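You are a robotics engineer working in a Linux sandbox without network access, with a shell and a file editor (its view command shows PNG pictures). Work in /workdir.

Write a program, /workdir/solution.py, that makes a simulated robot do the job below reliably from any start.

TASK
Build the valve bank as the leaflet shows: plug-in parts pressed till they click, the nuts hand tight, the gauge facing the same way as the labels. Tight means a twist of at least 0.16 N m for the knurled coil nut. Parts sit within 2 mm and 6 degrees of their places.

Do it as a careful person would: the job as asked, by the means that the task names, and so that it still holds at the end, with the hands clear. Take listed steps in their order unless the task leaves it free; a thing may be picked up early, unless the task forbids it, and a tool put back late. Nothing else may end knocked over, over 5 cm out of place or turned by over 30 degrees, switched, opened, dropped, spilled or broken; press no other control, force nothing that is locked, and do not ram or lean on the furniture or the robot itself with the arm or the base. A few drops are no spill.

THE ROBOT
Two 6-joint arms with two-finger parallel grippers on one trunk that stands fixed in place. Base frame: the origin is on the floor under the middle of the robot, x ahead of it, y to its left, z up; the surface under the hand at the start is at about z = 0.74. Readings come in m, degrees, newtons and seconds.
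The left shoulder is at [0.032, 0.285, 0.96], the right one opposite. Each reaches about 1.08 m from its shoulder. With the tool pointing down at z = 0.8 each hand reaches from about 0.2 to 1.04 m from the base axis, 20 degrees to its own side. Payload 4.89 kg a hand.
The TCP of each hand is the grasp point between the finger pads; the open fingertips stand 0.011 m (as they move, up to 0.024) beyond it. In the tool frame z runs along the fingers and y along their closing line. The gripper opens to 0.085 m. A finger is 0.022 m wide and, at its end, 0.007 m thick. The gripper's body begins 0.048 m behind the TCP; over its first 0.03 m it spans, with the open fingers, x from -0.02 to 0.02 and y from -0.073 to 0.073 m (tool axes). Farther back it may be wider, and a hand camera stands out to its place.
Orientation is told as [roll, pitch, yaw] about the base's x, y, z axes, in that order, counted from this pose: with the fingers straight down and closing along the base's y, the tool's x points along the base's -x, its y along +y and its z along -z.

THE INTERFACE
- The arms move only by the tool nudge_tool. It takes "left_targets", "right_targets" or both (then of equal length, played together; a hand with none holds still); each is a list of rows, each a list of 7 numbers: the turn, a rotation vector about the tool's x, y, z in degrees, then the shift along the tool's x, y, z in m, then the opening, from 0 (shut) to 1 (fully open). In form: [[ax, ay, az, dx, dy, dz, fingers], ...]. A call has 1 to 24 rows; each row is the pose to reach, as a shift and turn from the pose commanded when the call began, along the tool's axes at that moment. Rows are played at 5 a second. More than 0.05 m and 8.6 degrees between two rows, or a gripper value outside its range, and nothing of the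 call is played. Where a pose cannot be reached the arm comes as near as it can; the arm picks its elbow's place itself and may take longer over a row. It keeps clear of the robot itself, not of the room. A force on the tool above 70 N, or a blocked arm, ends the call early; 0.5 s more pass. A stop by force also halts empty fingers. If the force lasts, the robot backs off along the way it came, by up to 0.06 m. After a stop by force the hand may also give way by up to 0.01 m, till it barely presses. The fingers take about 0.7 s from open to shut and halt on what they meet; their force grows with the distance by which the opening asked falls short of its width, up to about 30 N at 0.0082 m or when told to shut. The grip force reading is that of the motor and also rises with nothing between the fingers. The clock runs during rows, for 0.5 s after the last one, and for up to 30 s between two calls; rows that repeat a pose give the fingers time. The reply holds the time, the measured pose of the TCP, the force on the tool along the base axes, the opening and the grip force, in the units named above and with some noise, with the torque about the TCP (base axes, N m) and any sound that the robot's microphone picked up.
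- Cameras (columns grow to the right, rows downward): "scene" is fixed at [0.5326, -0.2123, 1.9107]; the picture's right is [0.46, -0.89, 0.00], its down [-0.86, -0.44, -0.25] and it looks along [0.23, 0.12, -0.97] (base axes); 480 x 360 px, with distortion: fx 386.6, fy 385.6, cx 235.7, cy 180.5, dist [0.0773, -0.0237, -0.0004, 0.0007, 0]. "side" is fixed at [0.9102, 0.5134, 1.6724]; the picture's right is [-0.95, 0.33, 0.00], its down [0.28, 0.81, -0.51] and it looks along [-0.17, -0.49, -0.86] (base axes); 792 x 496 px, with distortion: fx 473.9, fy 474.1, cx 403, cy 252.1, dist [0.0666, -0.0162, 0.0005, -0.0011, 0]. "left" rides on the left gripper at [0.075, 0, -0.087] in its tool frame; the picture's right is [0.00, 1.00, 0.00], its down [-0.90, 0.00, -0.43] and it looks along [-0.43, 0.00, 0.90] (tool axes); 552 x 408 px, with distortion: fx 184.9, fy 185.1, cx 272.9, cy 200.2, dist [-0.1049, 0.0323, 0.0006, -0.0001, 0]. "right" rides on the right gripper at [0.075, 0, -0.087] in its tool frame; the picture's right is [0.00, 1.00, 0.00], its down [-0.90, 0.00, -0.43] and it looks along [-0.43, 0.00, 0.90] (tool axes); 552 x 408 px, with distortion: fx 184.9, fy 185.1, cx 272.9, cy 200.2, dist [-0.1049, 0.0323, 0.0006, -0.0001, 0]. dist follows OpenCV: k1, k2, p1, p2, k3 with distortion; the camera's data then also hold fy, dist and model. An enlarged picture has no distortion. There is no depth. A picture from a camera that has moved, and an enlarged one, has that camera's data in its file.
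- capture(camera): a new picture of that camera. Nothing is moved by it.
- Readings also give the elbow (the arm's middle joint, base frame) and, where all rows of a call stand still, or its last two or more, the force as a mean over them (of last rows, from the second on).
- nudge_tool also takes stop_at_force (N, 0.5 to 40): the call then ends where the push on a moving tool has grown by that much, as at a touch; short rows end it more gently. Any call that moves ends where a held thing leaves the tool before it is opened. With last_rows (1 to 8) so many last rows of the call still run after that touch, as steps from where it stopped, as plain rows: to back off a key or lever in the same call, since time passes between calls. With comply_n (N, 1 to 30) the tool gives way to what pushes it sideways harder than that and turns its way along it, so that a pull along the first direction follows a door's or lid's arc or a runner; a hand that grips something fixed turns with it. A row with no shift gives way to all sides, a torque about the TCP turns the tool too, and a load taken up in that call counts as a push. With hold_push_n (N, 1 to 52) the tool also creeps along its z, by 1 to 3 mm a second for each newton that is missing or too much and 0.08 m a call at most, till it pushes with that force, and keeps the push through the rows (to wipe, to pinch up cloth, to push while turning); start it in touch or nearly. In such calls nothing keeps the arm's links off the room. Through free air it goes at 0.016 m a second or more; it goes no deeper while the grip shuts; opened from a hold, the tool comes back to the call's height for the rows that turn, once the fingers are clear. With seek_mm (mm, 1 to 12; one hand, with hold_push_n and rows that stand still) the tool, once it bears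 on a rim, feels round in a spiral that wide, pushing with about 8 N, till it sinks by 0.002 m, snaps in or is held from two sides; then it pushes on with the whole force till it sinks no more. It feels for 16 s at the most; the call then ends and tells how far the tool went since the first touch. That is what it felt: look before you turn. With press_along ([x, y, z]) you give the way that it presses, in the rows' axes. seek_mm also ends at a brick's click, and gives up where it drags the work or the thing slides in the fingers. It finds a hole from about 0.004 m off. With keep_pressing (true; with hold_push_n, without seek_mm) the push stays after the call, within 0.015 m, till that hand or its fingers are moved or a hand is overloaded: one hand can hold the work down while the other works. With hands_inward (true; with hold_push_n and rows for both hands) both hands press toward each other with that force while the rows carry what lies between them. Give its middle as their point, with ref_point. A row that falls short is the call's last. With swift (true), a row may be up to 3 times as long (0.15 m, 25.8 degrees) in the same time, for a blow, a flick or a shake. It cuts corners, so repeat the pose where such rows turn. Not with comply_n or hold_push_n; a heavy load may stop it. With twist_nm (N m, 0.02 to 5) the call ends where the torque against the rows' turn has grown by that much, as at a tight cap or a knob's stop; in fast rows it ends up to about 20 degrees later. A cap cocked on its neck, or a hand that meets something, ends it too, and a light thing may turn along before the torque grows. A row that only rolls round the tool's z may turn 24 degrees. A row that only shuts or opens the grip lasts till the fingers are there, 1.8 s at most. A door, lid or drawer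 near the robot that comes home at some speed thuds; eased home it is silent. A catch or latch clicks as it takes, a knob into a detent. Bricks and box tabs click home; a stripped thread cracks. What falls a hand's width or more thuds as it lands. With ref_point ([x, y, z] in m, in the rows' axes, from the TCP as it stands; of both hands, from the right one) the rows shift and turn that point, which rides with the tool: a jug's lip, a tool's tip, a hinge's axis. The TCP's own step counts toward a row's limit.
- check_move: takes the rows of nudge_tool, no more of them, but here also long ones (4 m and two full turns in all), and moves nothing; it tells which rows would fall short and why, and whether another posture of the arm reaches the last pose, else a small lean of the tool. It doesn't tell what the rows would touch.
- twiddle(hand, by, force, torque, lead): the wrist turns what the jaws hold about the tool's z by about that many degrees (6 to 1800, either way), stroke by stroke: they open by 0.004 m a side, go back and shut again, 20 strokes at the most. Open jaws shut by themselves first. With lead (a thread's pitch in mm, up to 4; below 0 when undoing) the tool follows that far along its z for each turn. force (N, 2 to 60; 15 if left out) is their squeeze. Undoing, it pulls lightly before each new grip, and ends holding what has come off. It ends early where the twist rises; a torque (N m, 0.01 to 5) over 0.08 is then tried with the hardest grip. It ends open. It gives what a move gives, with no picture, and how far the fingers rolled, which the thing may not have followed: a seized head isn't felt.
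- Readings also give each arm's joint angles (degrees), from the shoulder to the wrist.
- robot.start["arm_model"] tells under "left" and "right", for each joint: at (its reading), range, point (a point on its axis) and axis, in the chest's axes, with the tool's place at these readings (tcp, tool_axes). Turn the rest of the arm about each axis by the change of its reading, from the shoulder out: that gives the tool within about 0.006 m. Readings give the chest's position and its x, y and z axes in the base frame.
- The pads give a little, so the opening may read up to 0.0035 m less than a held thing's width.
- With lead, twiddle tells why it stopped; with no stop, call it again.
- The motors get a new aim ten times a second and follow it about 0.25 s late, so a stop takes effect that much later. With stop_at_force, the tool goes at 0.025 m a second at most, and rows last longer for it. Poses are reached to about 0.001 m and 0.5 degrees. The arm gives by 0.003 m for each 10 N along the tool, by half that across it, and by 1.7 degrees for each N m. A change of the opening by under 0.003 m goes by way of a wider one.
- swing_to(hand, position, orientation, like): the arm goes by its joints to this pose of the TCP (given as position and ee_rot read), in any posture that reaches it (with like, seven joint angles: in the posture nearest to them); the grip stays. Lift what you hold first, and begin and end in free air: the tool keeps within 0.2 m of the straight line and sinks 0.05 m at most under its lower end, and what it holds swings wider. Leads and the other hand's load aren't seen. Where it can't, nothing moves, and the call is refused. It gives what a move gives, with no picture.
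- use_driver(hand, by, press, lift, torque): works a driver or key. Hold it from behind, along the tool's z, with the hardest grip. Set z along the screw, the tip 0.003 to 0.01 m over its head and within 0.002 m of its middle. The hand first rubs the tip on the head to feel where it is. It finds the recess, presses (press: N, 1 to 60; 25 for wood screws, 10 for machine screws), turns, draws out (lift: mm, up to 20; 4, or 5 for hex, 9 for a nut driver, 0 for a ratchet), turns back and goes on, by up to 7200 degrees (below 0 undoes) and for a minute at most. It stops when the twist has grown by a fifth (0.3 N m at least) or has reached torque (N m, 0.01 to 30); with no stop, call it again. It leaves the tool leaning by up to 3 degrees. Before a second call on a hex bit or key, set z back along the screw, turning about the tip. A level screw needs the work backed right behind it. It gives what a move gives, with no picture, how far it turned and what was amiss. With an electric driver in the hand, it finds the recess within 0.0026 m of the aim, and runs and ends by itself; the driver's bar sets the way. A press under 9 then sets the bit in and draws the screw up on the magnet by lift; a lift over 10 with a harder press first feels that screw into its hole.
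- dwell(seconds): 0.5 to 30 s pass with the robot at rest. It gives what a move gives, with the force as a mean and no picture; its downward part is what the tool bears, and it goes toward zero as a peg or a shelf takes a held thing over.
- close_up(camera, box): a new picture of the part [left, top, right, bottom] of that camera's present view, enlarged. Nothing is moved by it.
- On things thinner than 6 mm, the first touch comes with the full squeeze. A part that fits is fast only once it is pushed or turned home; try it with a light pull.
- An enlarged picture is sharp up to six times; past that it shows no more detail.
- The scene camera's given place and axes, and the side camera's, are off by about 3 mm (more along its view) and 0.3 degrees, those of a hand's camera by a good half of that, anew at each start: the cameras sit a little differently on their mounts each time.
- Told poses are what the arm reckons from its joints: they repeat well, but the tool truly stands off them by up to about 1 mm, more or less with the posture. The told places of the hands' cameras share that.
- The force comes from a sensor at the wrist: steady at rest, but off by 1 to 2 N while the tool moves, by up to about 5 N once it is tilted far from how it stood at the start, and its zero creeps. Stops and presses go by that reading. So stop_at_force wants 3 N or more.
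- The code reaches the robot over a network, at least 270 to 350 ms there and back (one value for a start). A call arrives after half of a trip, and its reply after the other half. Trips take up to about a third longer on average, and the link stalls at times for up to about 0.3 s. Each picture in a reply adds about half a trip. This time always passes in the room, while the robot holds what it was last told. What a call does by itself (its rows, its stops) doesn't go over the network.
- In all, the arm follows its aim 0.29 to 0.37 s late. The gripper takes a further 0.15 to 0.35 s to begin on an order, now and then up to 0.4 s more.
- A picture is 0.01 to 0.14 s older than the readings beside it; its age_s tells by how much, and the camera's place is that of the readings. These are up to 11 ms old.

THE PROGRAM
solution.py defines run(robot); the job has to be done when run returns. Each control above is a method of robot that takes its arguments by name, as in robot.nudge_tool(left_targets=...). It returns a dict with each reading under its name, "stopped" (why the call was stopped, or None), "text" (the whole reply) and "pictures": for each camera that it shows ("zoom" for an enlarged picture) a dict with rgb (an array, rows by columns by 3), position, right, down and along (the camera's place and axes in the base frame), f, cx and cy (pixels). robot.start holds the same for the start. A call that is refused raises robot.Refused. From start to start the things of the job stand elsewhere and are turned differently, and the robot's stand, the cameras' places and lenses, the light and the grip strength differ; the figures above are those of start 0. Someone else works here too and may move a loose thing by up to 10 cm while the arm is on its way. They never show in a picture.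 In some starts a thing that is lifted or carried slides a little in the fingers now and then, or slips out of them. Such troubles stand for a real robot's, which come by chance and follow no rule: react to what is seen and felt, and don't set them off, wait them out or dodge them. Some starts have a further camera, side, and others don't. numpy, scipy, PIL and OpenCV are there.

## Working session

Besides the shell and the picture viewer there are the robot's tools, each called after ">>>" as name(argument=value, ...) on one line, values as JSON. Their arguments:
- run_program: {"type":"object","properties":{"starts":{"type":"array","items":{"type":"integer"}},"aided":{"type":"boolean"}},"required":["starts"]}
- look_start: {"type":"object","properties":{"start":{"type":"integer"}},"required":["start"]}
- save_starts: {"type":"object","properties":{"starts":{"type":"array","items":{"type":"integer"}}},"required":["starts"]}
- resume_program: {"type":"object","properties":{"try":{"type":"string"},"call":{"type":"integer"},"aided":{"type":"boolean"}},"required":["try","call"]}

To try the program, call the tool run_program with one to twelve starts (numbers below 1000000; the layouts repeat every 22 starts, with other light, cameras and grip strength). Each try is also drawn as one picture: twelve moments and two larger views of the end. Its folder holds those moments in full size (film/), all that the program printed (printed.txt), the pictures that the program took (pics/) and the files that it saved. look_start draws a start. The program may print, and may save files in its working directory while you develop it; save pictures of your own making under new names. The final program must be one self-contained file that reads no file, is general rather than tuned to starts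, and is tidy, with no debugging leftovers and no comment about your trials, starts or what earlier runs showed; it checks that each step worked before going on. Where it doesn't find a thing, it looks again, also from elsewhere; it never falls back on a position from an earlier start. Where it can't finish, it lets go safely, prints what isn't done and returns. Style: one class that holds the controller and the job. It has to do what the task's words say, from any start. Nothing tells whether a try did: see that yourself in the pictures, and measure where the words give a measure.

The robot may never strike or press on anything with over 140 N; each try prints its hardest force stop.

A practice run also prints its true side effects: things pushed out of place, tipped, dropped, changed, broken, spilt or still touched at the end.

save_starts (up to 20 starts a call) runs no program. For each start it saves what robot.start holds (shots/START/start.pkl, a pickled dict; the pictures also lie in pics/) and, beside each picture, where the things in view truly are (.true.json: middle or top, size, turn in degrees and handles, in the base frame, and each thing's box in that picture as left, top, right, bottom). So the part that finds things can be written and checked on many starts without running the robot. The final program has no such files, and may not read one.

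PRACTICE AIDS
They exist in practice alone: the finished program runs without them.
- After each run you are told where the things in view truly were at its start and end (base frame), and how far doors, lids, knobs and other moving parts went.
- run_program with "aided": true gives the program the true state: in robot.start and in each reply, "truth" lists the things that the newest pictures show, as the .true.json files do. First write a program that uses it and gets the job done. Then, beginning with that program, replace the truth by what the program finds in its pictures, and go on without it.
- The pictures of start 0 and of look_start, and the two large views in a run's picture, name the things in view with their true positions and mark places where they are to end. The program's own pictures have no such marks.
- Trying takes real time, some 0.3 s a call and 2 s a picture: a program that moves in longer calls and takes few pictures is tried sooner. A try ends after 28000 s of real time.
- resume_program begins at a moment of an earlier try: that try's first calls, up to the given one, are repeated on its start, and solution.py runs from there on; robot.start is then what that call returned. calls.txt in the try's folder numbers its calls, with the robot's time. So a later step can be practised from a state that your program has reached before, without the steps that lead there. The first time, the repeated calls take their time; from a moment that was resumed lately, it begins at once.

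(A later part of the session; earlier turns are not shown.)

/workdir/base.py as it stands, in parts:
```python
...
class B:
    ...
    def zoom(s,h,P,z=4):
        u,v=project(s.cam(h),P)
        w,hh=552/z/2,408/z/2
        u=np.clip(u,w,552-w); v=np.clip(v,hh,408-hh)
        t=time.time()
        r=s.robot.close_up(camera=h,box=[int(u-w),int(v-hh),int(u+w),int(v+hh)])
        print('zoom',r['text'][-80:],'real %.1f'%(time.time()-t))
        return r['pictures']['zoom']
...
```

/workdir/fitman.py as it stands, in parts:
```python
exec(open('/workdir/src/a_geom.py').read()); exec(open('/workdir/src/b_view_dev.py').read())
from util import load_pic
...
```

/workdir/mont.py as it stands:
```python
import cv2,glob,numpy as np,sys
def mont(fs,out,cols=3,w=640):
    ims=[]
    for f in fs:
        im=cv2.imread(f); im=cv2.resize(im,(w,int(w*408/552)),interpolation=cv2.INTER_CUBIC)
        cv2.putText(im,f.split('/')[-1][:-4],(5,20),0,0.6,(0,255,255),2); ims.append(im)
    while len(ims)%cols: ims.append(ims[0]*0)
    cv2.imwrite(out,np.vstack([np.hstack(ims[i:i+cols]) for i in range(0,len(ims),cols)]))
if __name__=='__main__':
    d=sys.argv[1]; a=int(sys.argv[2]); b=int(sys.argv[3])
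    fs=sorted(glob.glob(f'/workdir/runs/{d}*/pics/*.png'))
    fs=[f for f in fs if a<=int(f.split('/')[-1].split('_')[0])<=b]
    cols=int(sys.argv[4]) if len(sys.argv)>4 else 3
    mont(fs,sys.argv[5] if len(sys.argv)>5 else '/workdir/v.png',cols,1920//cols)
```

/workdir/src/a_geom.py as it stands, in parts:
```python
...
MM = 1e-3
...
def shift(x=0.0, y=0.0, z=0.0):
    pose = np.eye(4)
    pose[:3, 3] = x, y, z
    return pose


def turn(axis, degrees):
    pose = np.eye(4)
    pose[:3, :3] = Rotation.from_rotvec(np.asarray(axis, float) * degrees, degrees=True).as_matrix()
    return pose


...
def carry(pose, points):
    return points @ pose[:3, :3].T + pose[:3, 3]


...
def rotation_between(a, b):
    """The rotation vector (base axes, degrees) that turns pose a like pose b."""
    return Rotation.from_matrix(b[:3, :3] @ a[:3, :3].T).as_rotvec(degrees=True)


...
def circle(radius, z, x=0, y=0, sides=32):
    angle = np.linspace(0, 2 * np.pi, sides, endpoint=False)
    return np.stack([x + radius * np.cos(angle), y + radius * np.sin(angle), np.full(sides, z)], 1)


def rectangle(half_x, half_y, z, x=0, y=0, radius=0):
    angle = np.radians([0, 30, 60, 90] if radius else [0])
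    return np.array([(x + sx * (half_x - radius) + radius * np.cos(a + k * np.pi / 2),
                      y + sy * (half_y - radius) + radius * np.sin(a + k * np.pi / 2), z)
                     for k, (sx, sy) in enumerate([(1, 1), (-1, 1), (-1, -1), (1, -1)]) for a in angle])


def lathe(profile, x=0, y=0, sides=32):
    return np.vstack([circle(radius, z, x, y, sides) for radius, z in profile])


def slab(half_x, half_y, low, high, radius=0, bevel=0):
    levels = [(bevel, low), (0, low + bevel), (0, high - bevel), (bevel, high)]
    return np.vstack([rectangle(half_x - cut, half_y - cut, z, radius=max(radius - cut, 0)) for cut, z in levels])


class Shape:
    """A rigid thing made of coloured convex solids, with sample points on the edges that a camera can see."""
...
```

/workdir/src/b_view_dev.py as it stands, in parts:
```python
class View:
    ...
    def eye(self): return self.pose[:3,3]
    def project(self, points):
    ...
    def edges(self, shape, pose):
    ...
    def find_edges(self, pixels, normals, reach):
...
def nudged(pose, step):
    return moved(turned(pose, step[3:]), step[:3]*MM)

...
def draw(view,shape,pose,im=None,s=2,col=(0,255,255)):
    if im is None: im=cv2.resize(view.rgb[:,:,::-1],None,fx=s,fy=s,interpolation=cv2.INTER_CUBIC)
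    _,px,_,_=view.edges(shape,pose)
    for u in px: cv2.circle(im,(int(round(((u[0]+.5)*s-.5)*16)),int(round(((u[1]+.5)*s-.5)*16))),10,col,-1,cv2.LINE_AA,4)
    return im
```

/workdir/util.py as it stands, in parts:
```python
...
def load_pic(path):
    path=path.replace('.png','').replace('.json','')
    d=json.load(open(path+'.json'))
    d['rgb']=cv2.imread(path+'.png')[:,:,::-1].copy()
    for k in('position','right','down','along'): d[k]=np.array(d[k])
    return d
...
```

```bash
cd /workdir; ls runs; ls runs/*start3; grep -v zoom runs/*_start3/printed.txt | cut -c1-200 | tail -75
```

```text
003_start21
004_start21
005_start21
005_start3
calls.txt
film
film.png
log.pkl
pics
printed.txt
solution.py
right t 10.5 real 1.8 pos [0.886  0.0023 0.8558] err [0.4 0.4 0.5] [ 0.16 -0.21  0.17] F [0.4, -1.4, 2.1] T [0.21, 0.2, 0.08] gap 0.0852 0.1 None [] 
right t 13.2 real 1.4 pos [ 0.9219 -0.0958  0.8579] err [ 0.4  0.2 -0.2] [ 0.1  -0.   -0.28] F [-0.4, -0.3, 0.6] T [0.02, -0.01, 0.02] gap 0.0852 0.0 None [] 
right t 16.6 real 1.7 pos [ 0.9074 -0.0979  0.8596] err [0.6 0.2 0.6] [-0.  0. -0.] F [0.4, -0.8, 0.0] T [0.07, 0.02, 0.03] gap 0.0852 0.0 None [] 
right t 19.8 real 1.7 pos [ 0.89  -0.156  0.857] err [ 0.1  0.  -0.3] [ 0.09 -0.3   0.15] F [0.3, -1.9, 1.1] T [0.18, 0.11, 0.12] gap 0.0852 0.1 None [] 
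right t 22.0 real 1.2 pos [ 0.8374 -0.1255  0.9571] err [ 0.6  0.5 -0.2] [-0.19  0.1   0.03] F [0.4, -1.5, 0.7] T [0.15, 0.09, 0.05] gap 0.0852 0.0 None [] 
right t 24.6 real 1.3 pos [ 0.9369 -0.2406  0.8547] err [-0.   0.4  0.3] [-0.1 -0.   0.1] F [-1.2, 0.0, -0.1] T [-0.02, -0.16, 0.03] gap 0.0852 0.1 None [] 
right t 26.7 real 1.4 pos [ 0.9061 -0.2406  0.859 ] err [ 0.5  0.4 -0. ] [0.19 0.   0.17] F [0.2, -1.1, 1.0] T [0.11, 0.08, 0.05] gap 0.0852 0.1 None [] 
right t 28.9 real 1.2 pos [ 0.8751 -0.2406  0.8528] err [0.5 0.4 0.1] [-0.  -0.   0.2] F [1.1, -1.8, 2.4] T [0.15, 0.32, 0.15] gap 0.0852 0.0 None [] 
right t 32.7 real 2.2 pos [ 0.911  -0.2275  0.8585] err [0.7 0.2 0.4] [ 0.1  -0.02  0.1 ] F [-0.3, -0.7, -0.2] T [0.07, -0.06, -0.01] gap 0.0852 0.0 None [] 
right t 38.6 real 3.4 pos [ 0.911  -0.2538  0.858 ] err [ 0.7  0.5 -0.1] [ 0.15 -0.27 -0.05] F [-0.2, 0.4, -0.1] T [-0.03, -0.02, 0.0] gap 0.0852 0.1 None [] 
right t 41.8 real 1.8 pos [ 0.8749 -0.2692  0.8483] err [ 0.2 -0.3  0.3] [ 0.14 -0.01  0.02] F [0.2, 0.0, -0.3] T [-0.03, 0.02, 0.0] gap 0.0852 0.1 None [] 
right t 44.3 real 1.2 pos [ 0.8493 -0.2904  0.8155] err [ 0.8  0.5 -0.1] [-0.06  0.08 -0.1 ] F [1.1, -2.6, 0.7] T [0.17, 0.14, 0.22] gap 0.0852 0.1 None [] 
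right t 48.9 real 2.3 pos [ 0.8564 -0.1967  0.9072] err [0.2 0.8 0.5] [0.13 0.15 0.  ] F [-0.8, -1.1, 1.1] T [0.17, -0.02, 0.09] gap 0.0852 0.0 None [] 
right t 51.7 real 1.9 pos [ 0.9079 -0.1255  0.8383] err [-0.1  0.5  0.3] [-0.1  -0.1  -0.12] F [-0.2, -0.5, 0.6] T [0.03, -0.02, 0.01] gap 0.0852 0.0 None [] 
right t 53.4 real 0.9 pos [ 0.9079 -0.1257  0.8383] err [-0.1  0.3  0.3] [-0.  -0.2 -0.1] F [-0.2, -0.8, -0.2] T [0.09, -0.03, 0.02] gap 0.0852 0.0 None [] 
right t 56.2 real 1.4 pos [ 0.9079 -0.1257  0.8383] err [-0.1  0.3  0.3] [-0.  -0.2 -0.1] F [0.0, -0.7, 0.1] T [0.08, 0.01, 0.03] gap 0.0592 0.0 None [] 
right t 58.9 real 1.3 pos [ 0.9079 -0.1257  0.8383] err [-0.1  0.3  0.3] [-0.  -0.2 -0.1] F [0.0, -0.8, -0.3] T [0.08, -0.01, 0.03] gap 0.034 0.0 None [] 
right t 61.6 real 1.3 pos [ 0.9079 -0.1257  0.8383] err [-0.1  0.3  0.3] [-0.  -0.2 -0.1] F [-0.3, -0.8, 0.1] T [0.08, -0.04, 0.02] gap 0.0173 0.0 None [] 
right t 64.3 real 1.3 pos [ 0.9079 -0.1257  0.8383] err [-0.1  0.3  0.3] [-0.  -0.2 -0.1] F [0.2, -0.7, -0.2] T [0.07, 0.02, 0.02] gap 0.0 18.7 None [] 
right t 67.8 real 1.3 pos [ 0.8002 -0.0998  0.8602] err [0.2 0.2 0.2] [ 0.29 -0.1  -0.12] F [0.3, -0.6, 0.3] T [0.04, 0.05, 0.02] gap 0.0 18.6 None [] 
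dwell [ 0.3  0.1 -0.2] [0.3, -14.9, -0.2]
dwell [ 0.3  0.1 -0.2] [0.3, -14.9, -0.2]
right t 73.3 real 0.9 pos [ 0.8003 -0.0999  0.8598] err [ 0.6  0.2 -0.4] [ 0.29  0.1  -0.12] F [0.5, -0.8, 0.6] T [0.07, 0.09, 0.02] gap 0.0 18.0 None [] 
  corr [ 0.3  0.1 -0.2]
right t 74.5 real 1.4 pos [ 0.8003 -0.0999  0.8598] err [ 0.9  0.3 -0.6] [ 0.29  0.1  -0.12] F [-0.2, -1.0, 1.0] T [0.1, 0.0, 0.03] gap 0.0 18.5 None [] 
  corr [ 0.3  0.1 -0.2]
right t 75.7 real 0.9 pos [ 0.7995 -0.0996  0.861 ] err [0.4 0.7 0.4] [ 0.29  0.1  -0.12] F [0.1, -0.6, 0.2] T [0.04, 0.02, 0.01] gap 0.0 18.6 None [] 
  corr [-0.5  0.4  1. ]
right t 77.0 real 0.9 pos [ 0.7998 -0.0997  0.851 ] err [0.7 0.6 0.4] [ 0.29  0.1  -0.12] F [-0.2, -0.5, 0.7] T [0.04, 0.0, 0.01] gap 0.0 18.5 None [] 
  down [-0.2  0.3 -9. ]
right t 78.2 real 0.9 pos [ 0.7999 -0.0997  0.841 ] err [0.8 0.6 0.4] [ 0.29  0.1  -0.12] F [0.3, -1.0, 0.6] T [0.09, 0.07, 0.02] gap 0.0 18.6 None [] 
  down [ -0.1   0.3 -19. ]
right t 79.5 real 1.0 pos [ 0.7995 -0.0997  0.8304] err [ 0.4  0.6 -0.2] [ 0.29  0.1  -0.12] F [0.1, -0.7, 0.5] T [0.06, 0.02, 0.03] gap 0.0 18.2 None [] 
  down [ -0.5   0.3 -29.6]
right t 81.4 real 1.9 pos [ 0.8509 -0.2501  0.8397] err [ 0.9 -0.1 -0.3] [ 0.39  0.2  -0.1 ] F [-0.4, -0.4, 1.0] T [0.01, 0.0, 0.0] gap 0.0 18.4 None [] 
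dwell [ 0.8  0.1 -0.3] [0.3, -14.9, -0.2]
dwell [ 0.8  0.1 -0.3] [0.3, -14.9, -0.2]
right t 87.0 real 1.4 pos [ 0.8497 -0.2497  0.8408] err [0.5 0.4 0.5] [ 0.29  0.1  -0.12] F [-1.0, -0.8, 0.6] T [0.07, -0.11, 0.0] gap 0.0 18.6 None [] 
  corr [-0.3  0.3  0.8]
right t 88.2 real 0.9 pos [ 0.8498 -0.2498  0.8396] err [0.3 0.6 0.1] [ 0.29  0.1  -0.12] F [-0.4, -1.1, 0.9] T [0.11, -0.01, 0.01] gap 0.0 18.1 None [] 
  corr [-0.2  0.2 -0.4]
right t 89.5 real 0.9 pos [ 0.8506 -0.2498  0.8394] err [ 0.9  0.8 -0.5] [ 0.29  0.1  -0.12] F [-0.6, -1.0, 0.6] T [0.1, -0.07, 0.01] gap 0.0 17.9 None [] 
  corr [ 0.6  0.2 -0.6]
right t 90.8 real 0.9 pos [ 0.8509 -0.2497  0.8295] err [ 1.2  0.9 -0.4] [ 0.29  0.1  -0.12] F [-0.1, -0.8, 0.6] T [0.07, -0.01, 0.03] gap 0.0 17.8 None [] 
  down [  0.9   0.3 -10.5]
right t 92.0 real 1.4 pos [ 0.8506 -0.2498  0.8197] err [ 0.9  0.8 -0.2] [ 0.29  0.1  -0.12] F [0.1, -1.0, 0.9] T [0.09, 0.04, 0.04] gap 0.0 18.5 None [] 
  down [  0.6   0.2 -20.3]
right t 93.3 real 0.9 pos [ 0.8506 -0.25    0.8093] err [ 0.9  0.6 -0.6] [ 0.29  0.1  -0.12] F [0.2, -0.9, 0.5] T [0.1, 0.04, 0.03] gap 0.0 18.4 None [] 
  down [  0.6   0.  -30.7]
right t 95.3 real 1.5 pos [ 0.8807 -0.0698  0.8398] err [ 0.7  0.2 -0.2] [ 0.19  0.2  -0.15] F [-0.3, -0.9, 0.8] T [0.1, -0.03, 0.02] gap 0.0 18.7 None [] 
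dwell [ 0.7  0.  -0.2] [0.3, -14.9, -0.2]
dwell [ 0.7  0.  -0.2] [0.3, -14.9, -0.2]
right t 100.8 real 0.9 pos [ 0.8807 -0.07    0.8398] err [ 1.4  0.  -0.4] [ 0.29  0.1  -0.12] F [0.0, -1.2, 0.2] T [0.12, 0.0, 0.03] gap 0.0 18.7 None [] 
  corr [ 0.7  0.  -0.2]
right t 102.0 real 0.9 pos [ 0.8796 -0.0699  0.8397] err [ 1.   0.1 -0.7] [ 0.29  0.1  -0.12] F [0.0, -1.1, 0.4] T [0.12, 0.01, 0.03] gap 0.0 18.9 None [] 
  corr [-0.4  0.1 -0.3]
right t 103.2 real 1.5 pos [ 0.8795 -0.07    0.8407] err [0.5 0.1 0. ] [ 0.29  0.1  -0.12] F [0.1, -1.1, 0.2] T [0.12, 0.02, 0.03] gap 0.0 18.6 None [] 
  corr [-0.5  0.   0.7]
right t 104.5 real 0.9 pos [ 0.8795 -0.0698  0.8308] err [0.5 0.3 0.1] [ 0.29  0.2  -0.12] F [0.6, -1.1, 0.4] T [0.11, 0.09, 0.04] gap 0.0 18.6 None [] 
  down [-0.5  0.2 -9.2]
right t 105.8 real 1.0 pos [ 0.8797 -0.0702  0.8205] err [ 0.7 -0.1 -0.2] [ 0.29  0.1  -0.12] F [0.3, -1.0, 1.0] T [0.1, 0.08, 0.05] gap 0.0 18.1 None [] 
  down [ -0.3  -0.2 -19.5]
right t 107.0 real 0.9 pos [ 0.8794 -0.0701  0.8107] err [0.4 0.  0. ] [ 0.29  0.2  -0.12] F [0.2, -1.2, 1.1] T [0.12, 0.07, 0.03] gap 0.0 18.5 None [] 
  down [ -0.6  -0.1 -29.3]
right t 108.9 real 1.2 pos [ 0.7504 -0.0494  0.8999] err [ 0.4  0.6 -0.1] [ 0.1 -0.4  0. ] F [-0.3, 0.5, -0.2] T [-0.08, -0.03, -0.01] gap 0.034 0.0 None [] 
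left t 110.8 real 1.9 pos [0.7199 0.1997 0.9502] err [-0.1 -0.3  0.2] [ 0.1 -0.  -0.1] F [-0.4, 0.5, -0.4] T [-0.03, -0.07, 0.02] gap 0.0852 0.0 None [] 
left t 114.5 real 2.2 pos [0.72   0.2006 0.9303] err [0.  0.6 0.3] [-0.1 -0.  -0. ] F [0.5, -1.0, 0.2] T [-0.01, 0.05, 0.0] gap 0.0852 0.0 None [] 
right t 118.6 real 2.4 pos [ 0.7505 -0.0494  0.8996] err [ 0.5  0.6 -0.4] [ 0.2  0.1 -0.1] F [-0.1, 0.1, 0.2] T [-0.03, -0.01, -0.01] gap 0.034 0.1 None [] 
right t 121.0 real 1.2 pos [ 0.7505 -0.0494  0.8997] err [ 0.5  0.6 -0.3] [ 0.2  0.1 -0.2] F [-0.1, -0.1, 0.1] T [-0.01, -0.02, -0.01] gap 0.0852 0.0 None [] 
right t 124.1 real 2.0 pos [ 0.7505 -0.0494  0.8997] err [ 0.5  0.6 -0.3] [ 0.2  0.1 -0.2] F [0.2, -0.1, 0.0] T [0.0, 0.02, 0.0] gap 0.0 19.7 None [] 
right t 128.3 real 2.5 pos [ 0.7006 -0.2997  0.9499] err [ 0.6  0.3 -0.1] [-0.  -0.1 -0. ] F [0.2, -0.1, -0.1] T [0.0, 0.03, 0.0] gap 0.0852 0.0 None [] 
right t 130.1 real 2.0 pos [ 0.7496 -0.4145  0.855 ] err [ 0.9  0.5 -0.7] [-0. -0. -0.] F [0.3, 0.0, -0.3] T [-0.03, 0.05, 0.0] gap 0.0852 0.1 None [] 
right t 132.7 real 1.3 pos [ 0.676  -0.4146  0.8455] err [ 0.8  0.4 -0.7] [-0.15  0.2  -0.13] F [0.2, -2.7, 1.9] T [0.26, 0.2, 0.22] gap 0.0852 0.1 None [] 
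right t 136.2 real 1.8 pos [ 0.7089 -0.3678  0.8457] err [ 0.9  0.5 -0.5] [-0.  -0.  -0.2] F [-1.2, -0.3, 1.8] T [0.23, -0.03, 0.11] gap 0.0852 0.0 None [] 
right t 141.4 real 2.7 pos [ 0.7089 -0.4614  0.8453] err [ 0.9  0.3 -0.9] [0.15 0.11 0.13] F [1.1, -2.0, -1.1] T [0.24, 0.03, 0.13] gap 0.0852 0.0 None [] 
```

```bash
cd /workdir; ls runs/005_start3/pics | grep png | tr '\n' ' '; python3 mont.py 005_start3 40 140 4 v.png
```

```text
000_left.png 000_right.png 000_scene.png 000_side.png 003_zoom.png 006_zoom.png 008_zoom.png 011_zoom.png 013_zoom.png 016_zoom.png 018_zoom.png 020_zoom.png 023_zoom.png 025_zoom.png 028_zoom.png 031_zoom.png 033_zoom.png 036_zoom.png 038_zoom.png 042_zoom.png 045_zoom.png 047_zoom.png 050_zoom.png 052_zoom.png 053_right.png 054_zoom.png 093_zoom.png 096_zoom.png 098_zoom.png 101_zoom.png 105_zoom.png 107_zoom.png 110_zoom.png 112_zoom.png 
```

View /workdir/v.png

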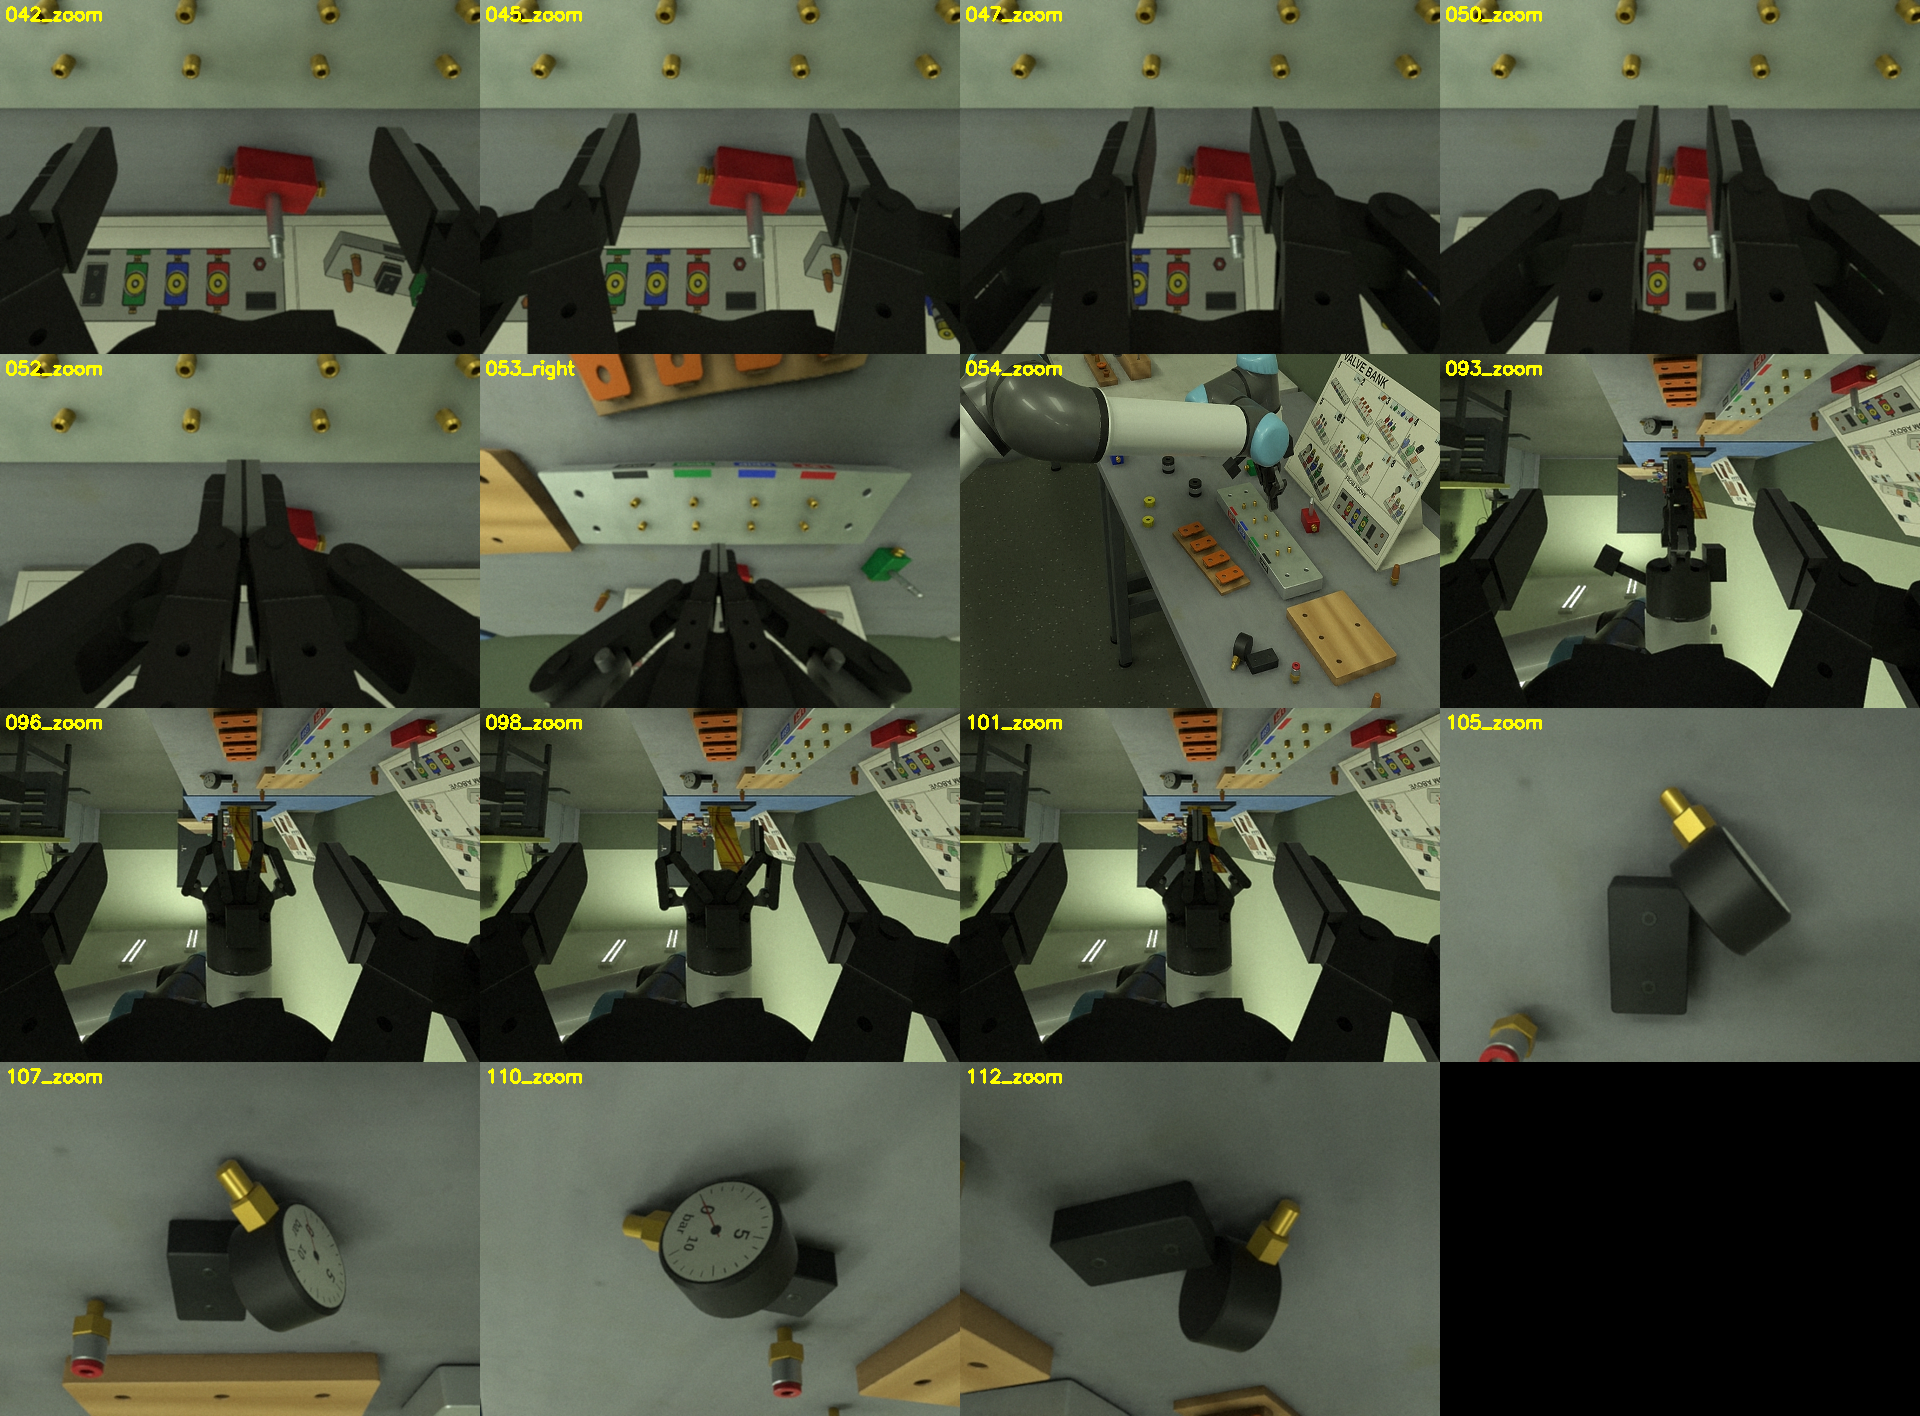

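```bash
cd /workdir; cat > bundle.py <<'E'
exec(open('/workdir/src/a_geom.py').read()); exec(open('/workdir/src/b_view_dev.py').read())
from util import load_pic
from scipy.spatial import cKDTree
import glob
def corr(c): return shift(*c[:3]*MM)@turn(c[3:],1)
def bundle(make,P,free,groups,reaches=(10,8,6,4,3,2,2),pose_dof=(0,1,2,5),cam_free=True,jit=(0.3,0.03),verbose=True):
    """groups: list of dict(pics=[...],pose=T,cam=zeros(6)); per view jitter of the camera with priors"""
    P=dict(P)
    for g in groups:
        g.setdefault('jit',np.zeros((len(g['pics']),6)))
        g['views']=[View(p) for p in g['pics']]; g['base']=[v.pose.copy() for v in g['views']]
    for reach in reaches:
        S=make(P); Sd=[make({**P,k:P[k]+0.05}) for k in free]
        n=len(free)+sum(12+6*len(g['pics']) for g in groups)
        Js=[];rs=[];ws=[]; prior=np.zeros(n); cur=np.zeros(n); prior[:len(free)]=1
        o=len(free)
        for g in groups:
            prior[o:o+6]=[1e-3 if k in g.get('dof',pose_dof) else 1e9 for k in range(6)]
            prior[o+6:o+12]=(np.array([1/4]*3+[1/0.04]*3)*10 if cam_free else 1e9); cur[o+6:o+12]=g['cam'] if cam_free else 0
            for i,v in enumerate(g['views']):
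                def setp(dc=np.zeros(6),dj=np.zeros(6)):
                    v.pose=nudged(g['base'][i]@corr(g['cam']+dc),g['jit'][i]+dj)
                setp()
                idx,px,nr,w=v.edges(S,g['pose'])
                prior[o+12+6*i:o+18+6*i]=np.array([1/jit[0]**2]*3+[1/jit[1]**2]*3)*10; cur[o+12+6*i:o+18+6*i]=g['jit'][i]
                if not len(idx): continue
                off,st=v.find_edges(px,nr,reach)
                J=np.zeros((len(idx),n))
                pts=carry(g['pose'],S.points[idx])
                for k,s2 in enumerate(Sd):
                    _,p2,n2,_=v.edges(s2,g['pose'])
                    d,j=cKDTree(np.hstack([p2,8*np.stack([n2[:,0]**2,n2[:,0]*n2[:,1]],1)])).query(np.hstack([px,8*np.stack([nr[:,0]**2,nr[:,0]*nr[:,1]],1)]))
                    J[:,k]=np.clip(((p2[j]-px)*nr).sum(1)/0.05,-12,12)*(d<4)
                for k in range(6):
                    e=np.eye(6)[k]*0.01
                    J[:,o+k]=((v.project(carry(nudged(g['pose'],e),S.points[idx]))-px)*nr).sum(1)*100
                for k in range(6):
                    e=np.eye(6)[k]*0.01
                    setp(dc=e); J[:,o+6+k]=((v.project(pts)-px)*nr).sum(1)*100
                    setp(dj=e); J[:,o+12+6*i+k]=((v.project(pts)-px)*nr).sum(1)*100
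                setp()
                Js.append(J); rs.append(off); ws.append(w*np.clip((st-0.015)/0.06,0,1))
            o+=12+6*len(g['pics'])
        J=np.vstack(Js); r=np.concatenate(rs); w=np.concatenate(ws); d=np.zeros(n)
        for it in range(6):
            W=w/(1+((r-J@d)/(reach/3))**2)
            d=np.linalg.solve(J.T@(J*W[:,None])+np.diag(prior),J.T@(W*r)-prior*cur)
        for k,f in enumerate(free): P[f]+=d[k]
        o=len(free)
        for g in groups:
            g['pose']=nudged(g['pose'],d[o:o+6]); g['cam']=g['cam']+d[o+6:o+12]
            g['jit']+=d[o+12:o+12+6*len(g['pics'])].reshape(-1,6)
            o+=12+6*len(g['pics'])
            for i,v in enumerate(g['views']): v.pose=nudged(g['base'][i]@corr(g['cam']),g['jit'][i])
        e=r-J@d
        if verbose: print(reach,'inl %.3f'%((w*(np.abs(e)<1)).sum()/w.sum()))
    print({k:round(float(v),2) for k,v in P.items()})
    return P
E
cat > b1.py <<'E'
exec(open('/workdir/bundle.py').read())
from fitman import P
def manifold(p):
    solids=[('alu',slab(p['hx'],p['hy'],-p['H'],0,p['rad'],0))]
    marks=[]
    for k in range(4):
        y=p['y0']+(1.5-k)*p['pitch']
        for sx in(-1,1):
            solids.append(('brass',lathe([(p['pr'],0),(p['pr'],p['ph']-p['pc']),(p['pt'],p['ph'])],p['x0']+sx*p['px'],y,24)))
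            marks.append(circle(p['pb'],p['ph'],p['x0']+sx*p['px'],y,16))
        marks.append(rectangle(p['lw'],p['ll'],p['lz'],p['lx'],y))
    for x,y in((p['gx'],p['gy']),(p['cx'],p['cy']),(p['s1'],p['sy']),(p['s2'],p['sy'])): marks.append(circle(p['hr'],0,x,y,24))
    return Shape(solids,marks)
np.set_printoptions(precision=3,suppress=True,linewidth=150)
G=[]
for d,M in(('005_start21',(0.8495,-0.1675)),('005_start3',(0.908,-0.126))):
    fs=sorted(glob.glob(f'runs/{d}/pics/*zoom.png'))[:15]
    G.append(dict(pics=[load_pic(f) for f in fs],pose=shift(*M,0.768),cam=np.zeros(6)))
P=bundle(manifold,P,['hx','hy','pitch'],G,reaches=(20,15,10))
P=bundle(manifold,P,['hx','hy','H','pitch','pr','ph','pb','px','lw','ll','lx','gx','gy','cx','cy','s1','s2','sy','hr','x0','y0','pt'],G,reaches=(8,6,4,3,2,2))
S=manifold(P)
for g in G: print(g['pose'][:3,3],rotation_between(np.eye(4),g['pose']),g['cam']); print(g['jit'])
import pickle; pickle.dump([g['cam'] for g in G],open('cams.pkl','wb'))
ims=[draw(G[0]['views'][i],S,G[0]['pose']) for i in(0,2,7,9)]
cv2.imwrite('v.png',np.vstack([np.hstack(ims[:2]),np.hstack(ims[2:4])]))
E
time python3 b1.py
```

```text
20 inl 0.277
15 inl 0.324
10 inl 0.391
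{'hx': 44.91, 'hy': 181.0, 'H': 27.0, 'rad': 4.0, 'bev': 0.7, 'y0': 0.0, 'x0': 0.0, 'pitch': 58.14, 'pr': 4.0, 'ph': 12.0, 'pc': 2.0, 'pt': 2.7, 'pb': 2.0, 'px': 15.0, 'lw': 3.5, 'll': 17.0, 'lx': -41.0, 'lz': 0.1, 'gx': 18.5, 'gy': 146.0, 'cx': -25.0, 'cy': 146.0, 's1': 22.0, 's2': -22.0, 'sy': -146.0, 'hr': 5.2}
8 inl 0.540
6 inl 0.655
4 inl 0.795
3 inl 0.833
2 inl 0.858
2 inl 0.860
{'hx': 44.81, 'hy': 179.52, 'H': 24.02, 'rad': 4.0, 'bev': 0.7, 'y0': 0.12, 'x0': 0.56, 'pitch': 58.04, 'pr': 3.71, 'ph': 10.73, 'pc': 2.0, 'pt': 1.85, 'pb': 1.83, 'px': 13.99, 'lw': 3.48, 'll': 16.97, 'lx': -39.5, 'lz': 0.1, 'gx': 17.82, 'gy': 145.65, 'cx': -24.09, 'cy': 145.71, 's1': 21.69, 's2': -22.23, 'sy': -147.97, 'hr': 4.38}
[ 0.849 -0.168  0.768] [-0.    -0.     0.085] [-0.344  0.003  2.224  0.031  0.032  0.081]
[[-0.109 -0.03  -0.025  0.    -0.001 -0.006]
 [-0.065 -0.035  0.063  0.003 -0.    -0.002]
 [-0.031  0.265  0.089  0.005  0.002 -0.001]
 [-0.136 -0.033 -0.104 -0.002  0.005 -0.   ]
 [ 0.128 -0.036 -0.022  0.001  0.002  0.002]
 [ 0.064 -0.099 -0.341 -0.001  0.008 -0.004]
 [ 0.048  0.164  0.123  0.008 -0.004  0.007]
 [-0.042  0.08   0.103  0.002  0.001 -0.004]
 [-0.058 -0.212  0.135 -0.006 -0.003 -0.003]
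 [ 0.452 -0.024 -0.117 -0.009  0.004  0.006]
 [-0.105 -0.042 -0.095 -0.006  0.005 -0.008]
 [-0.089  0.018  0.013 -0.002  0.003 -0.   ]
 [-0.007 -0.09   0.173 -0.004  0.001  0.001]
 [-0.198  0.035 -0.064 -0.003  0.007  0.005]
 [ 0.148  0.039  0.07  -0.004 -0.005  0.006]]
[ 0.9   -0.12   0.768] [-0.    -0.     0.003] [-0.957 -0.338 -1.782  0.265  0.076 -0.101]
[[-0.108  0.149  0.15   0.003 -0.002 -0.001]
 [-0.148 -0.215  0.026 -0.004  0.002 -0.001]
 [ 0.057 -0.122 -0.368  0.009  0.003 -0.005]
 [-0.039  0.034  0.007  0.001  0.001 -0.004]
 [ 0.098 -0.312 -0.124 -0.011 -0.001  0.004]
 [ 0.15   0.072 -0.132  0.004  0.001 -0.003]
 [ 0.265  0.212  0.134  0.008 -0.01   0.01 ]
 [-0.157 -0.167  0.289 -0.007  0.003 -0.002]
 [-0.108 -0.1    0.062 -0.005  0.004  0.003]
 [ 0.165 -0.118 -0.115 -0.009  0.009  0.001]
 [-0.092  0.464  0.034  0.01   0.003 -0.006]
 [-0.144  0.11   0.027  0.001  0.005 -0.001]
 [-0.021 -0.156  0.119 -0.007  0.003 -0.002]
 [ 0.019  0.02  -0.158 -0.002  0.004  0.002]
 [ 0.062  0.13   0.05  -0.    -0.002  0.006]]
real	0m54.028s
user	0m56.536s
sys	0m1.008s
```

View /workdir/v.png

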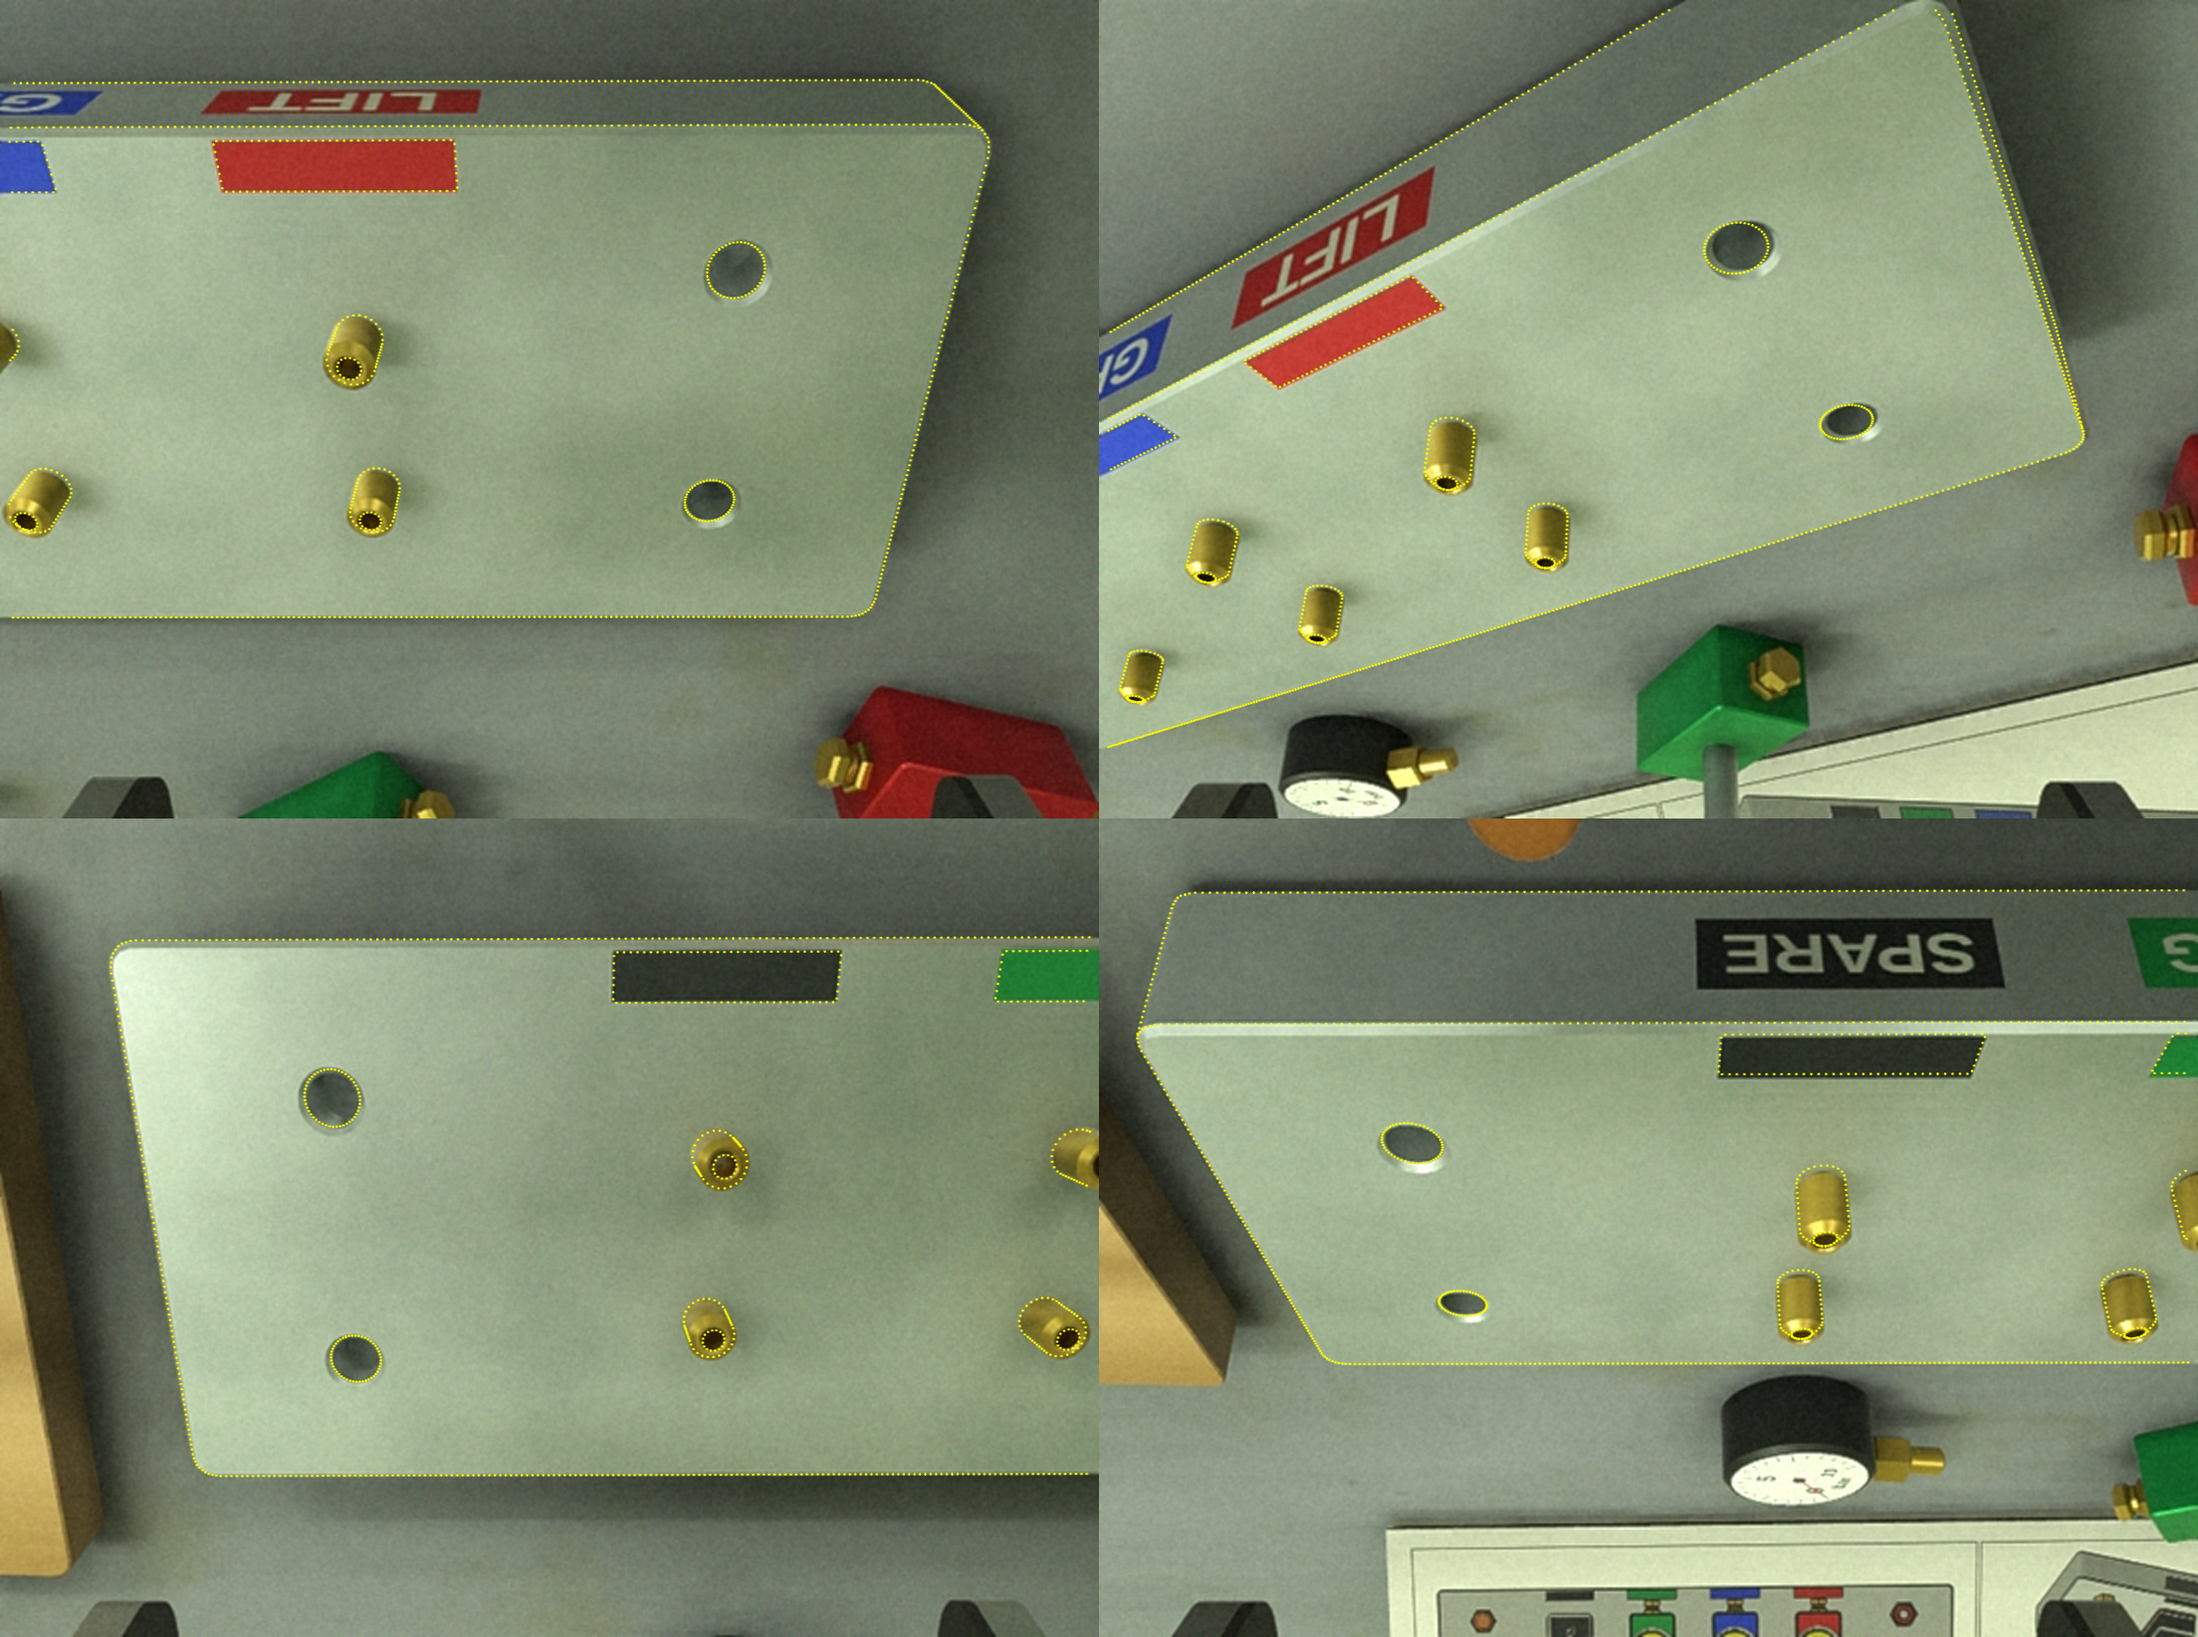

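```bash
cd /workdir; cat > b2.py <<'E'
exec(open('/workdir/bundle.py').read())
np.set_printoptions(precision=4,suppress=True,linewidth=150)
def manifold(p):
    solids=[('alu',slab(p['hx'],p['hy'],-p['H'],0,p['rad'],p['bev']))]
    marks=[]
    for k in range(4):
        y=(1.5-k)*p['pitch']
        for sx in(-1,1):
            solids.append(('brass',lathe([(p['pr'],0),(p['pr'],p['ph']-p['pc']),(p['pt'],p['ph'])],sx*p['px'],y,24)))
            marks.append(circle(p['pb'],p['pbz'],sx*p['px'],y,16))
        marks.append(rectangle(p['lw'],p['ll'],p['lz'],p['lx'],y))
        marks.append(np.array([[p['fx'],y+b*p['fl'],p['fz']+a*p['fw']] for a,b in((1,1),(-1,1),(-1,-1),(1,-1))]))
    for x,y in((p['gx'],p['gy']),(p['cx'],p['cy']),(p['s1'],p['sy']),(p['s2'],p['sy'])): marks.append(circle(p['hr'],0,x,y,24))
    return Shape(solids,marks)
P=dict(hx=45.,hy=180.,H=26.,rad=4.,bev=1.2,pitch=58,pr=3.85,ph=11.,pc=2.,pt=2.7,pb=1.85,pbz=11.,px=14.,lw=3.5,ll=17.,lx=-40.,lz=0.1,gx=18.,gy=146.,cx=-24.,cy=146.,s1=22.,s2=-22.,sy=-148.,hr=5.3,fx=-45.1,fl=20.,fz=-12.,fw=6.)
G=[]
import pickle
cams=pickle.load(open('cams.pkl','rb'))
for (d,M),c in zip((('005_start21',(0.8495,-0.168)),('005_start3',(0.9005,-0.120))),cams):
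    fs=sorted(glob.glob(f'runs/{d}/pics/*zoom.png'))[:15]
    G.append(dict(pics=[load_pic(f) for f in fs],pose=shift(*M,0.768),cam=c))
P=bundle(manifold,P,['hx','hy','H','pitch','pr','ph','pb','px','lw','ll','lx','gx','gy','cx','cy','s1','s2','sy','hr','pt','bev','fl','fz','fw','pc'],G,reaches=(4,3,2,2,2,1.5))
S=manifold(P)
for g in G: print(g['pose'][:3,3],rotation_between(np.eye(4),g['pose']),g['cam']); print(g['jit'].std(0))
pickle.dump([g['cam'] for g in G],open('cams.pkl','wb'))
ims=[draw(G[0]['views'][i],S,G[0]['pose']) for i in(0,2,7,9)]
cv2.imwrite('v.png',np.vstack([np.hstack(ims[:2]),np.hstack(ims[2:4])]))
E
time python3 b2.py
```

```text
4 inl 0.840
3 inl 0.847
2 inl 0.885
2 inl 0.882
2 inl 0.883
1.5 inl 0.903
{'hx': 44.97, 'hy': 179.93, 'H': 25.87, 'rad': 4.0, 'bev': 0.84, 'pitch': 58.02, 'pr': 3.88, 'ph': 10.33, 'pc': 0.59, 'pt': 1.63, 'pb': 1.85, 'pbz': 11.0, 'px': 13.98, 'lw': 3.49, 'll': 16.96, 'lx': -39.95, 'lz': 0.1, 'gx': 17.37, 'gy': 145.59, 'cx': -24.64, 'cy': 145.71, 's1': 21.38, 's2': -22.69, 'sy': -148.15, 'hr': 4.46, 'fx': -45.1, 'fl': 19.86, 'fz': -13.11, 'fw': 6.36}
[ 0.8495 -0.168   0.7685] [ 0.     -0.      0.0594] [-0.4799 -0.0038  1.9354 -0.0118  0.0515  0.1019]
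[0.0726 0.0966 0.1182 0.0042 0.0029 0.0043]
[ 0.9004 -0.1195  0.7685] [ 0.     -0.     -0.0012] [-1.0112 -0.245  -2.3996  0.2438  0.0799 -0.097 ]
[0.0997 0.1212 0.1148 0.0052 0.0037 0.003 ]
real	1m9.592s
user	1m10.836s
sys	0m1.214s
```

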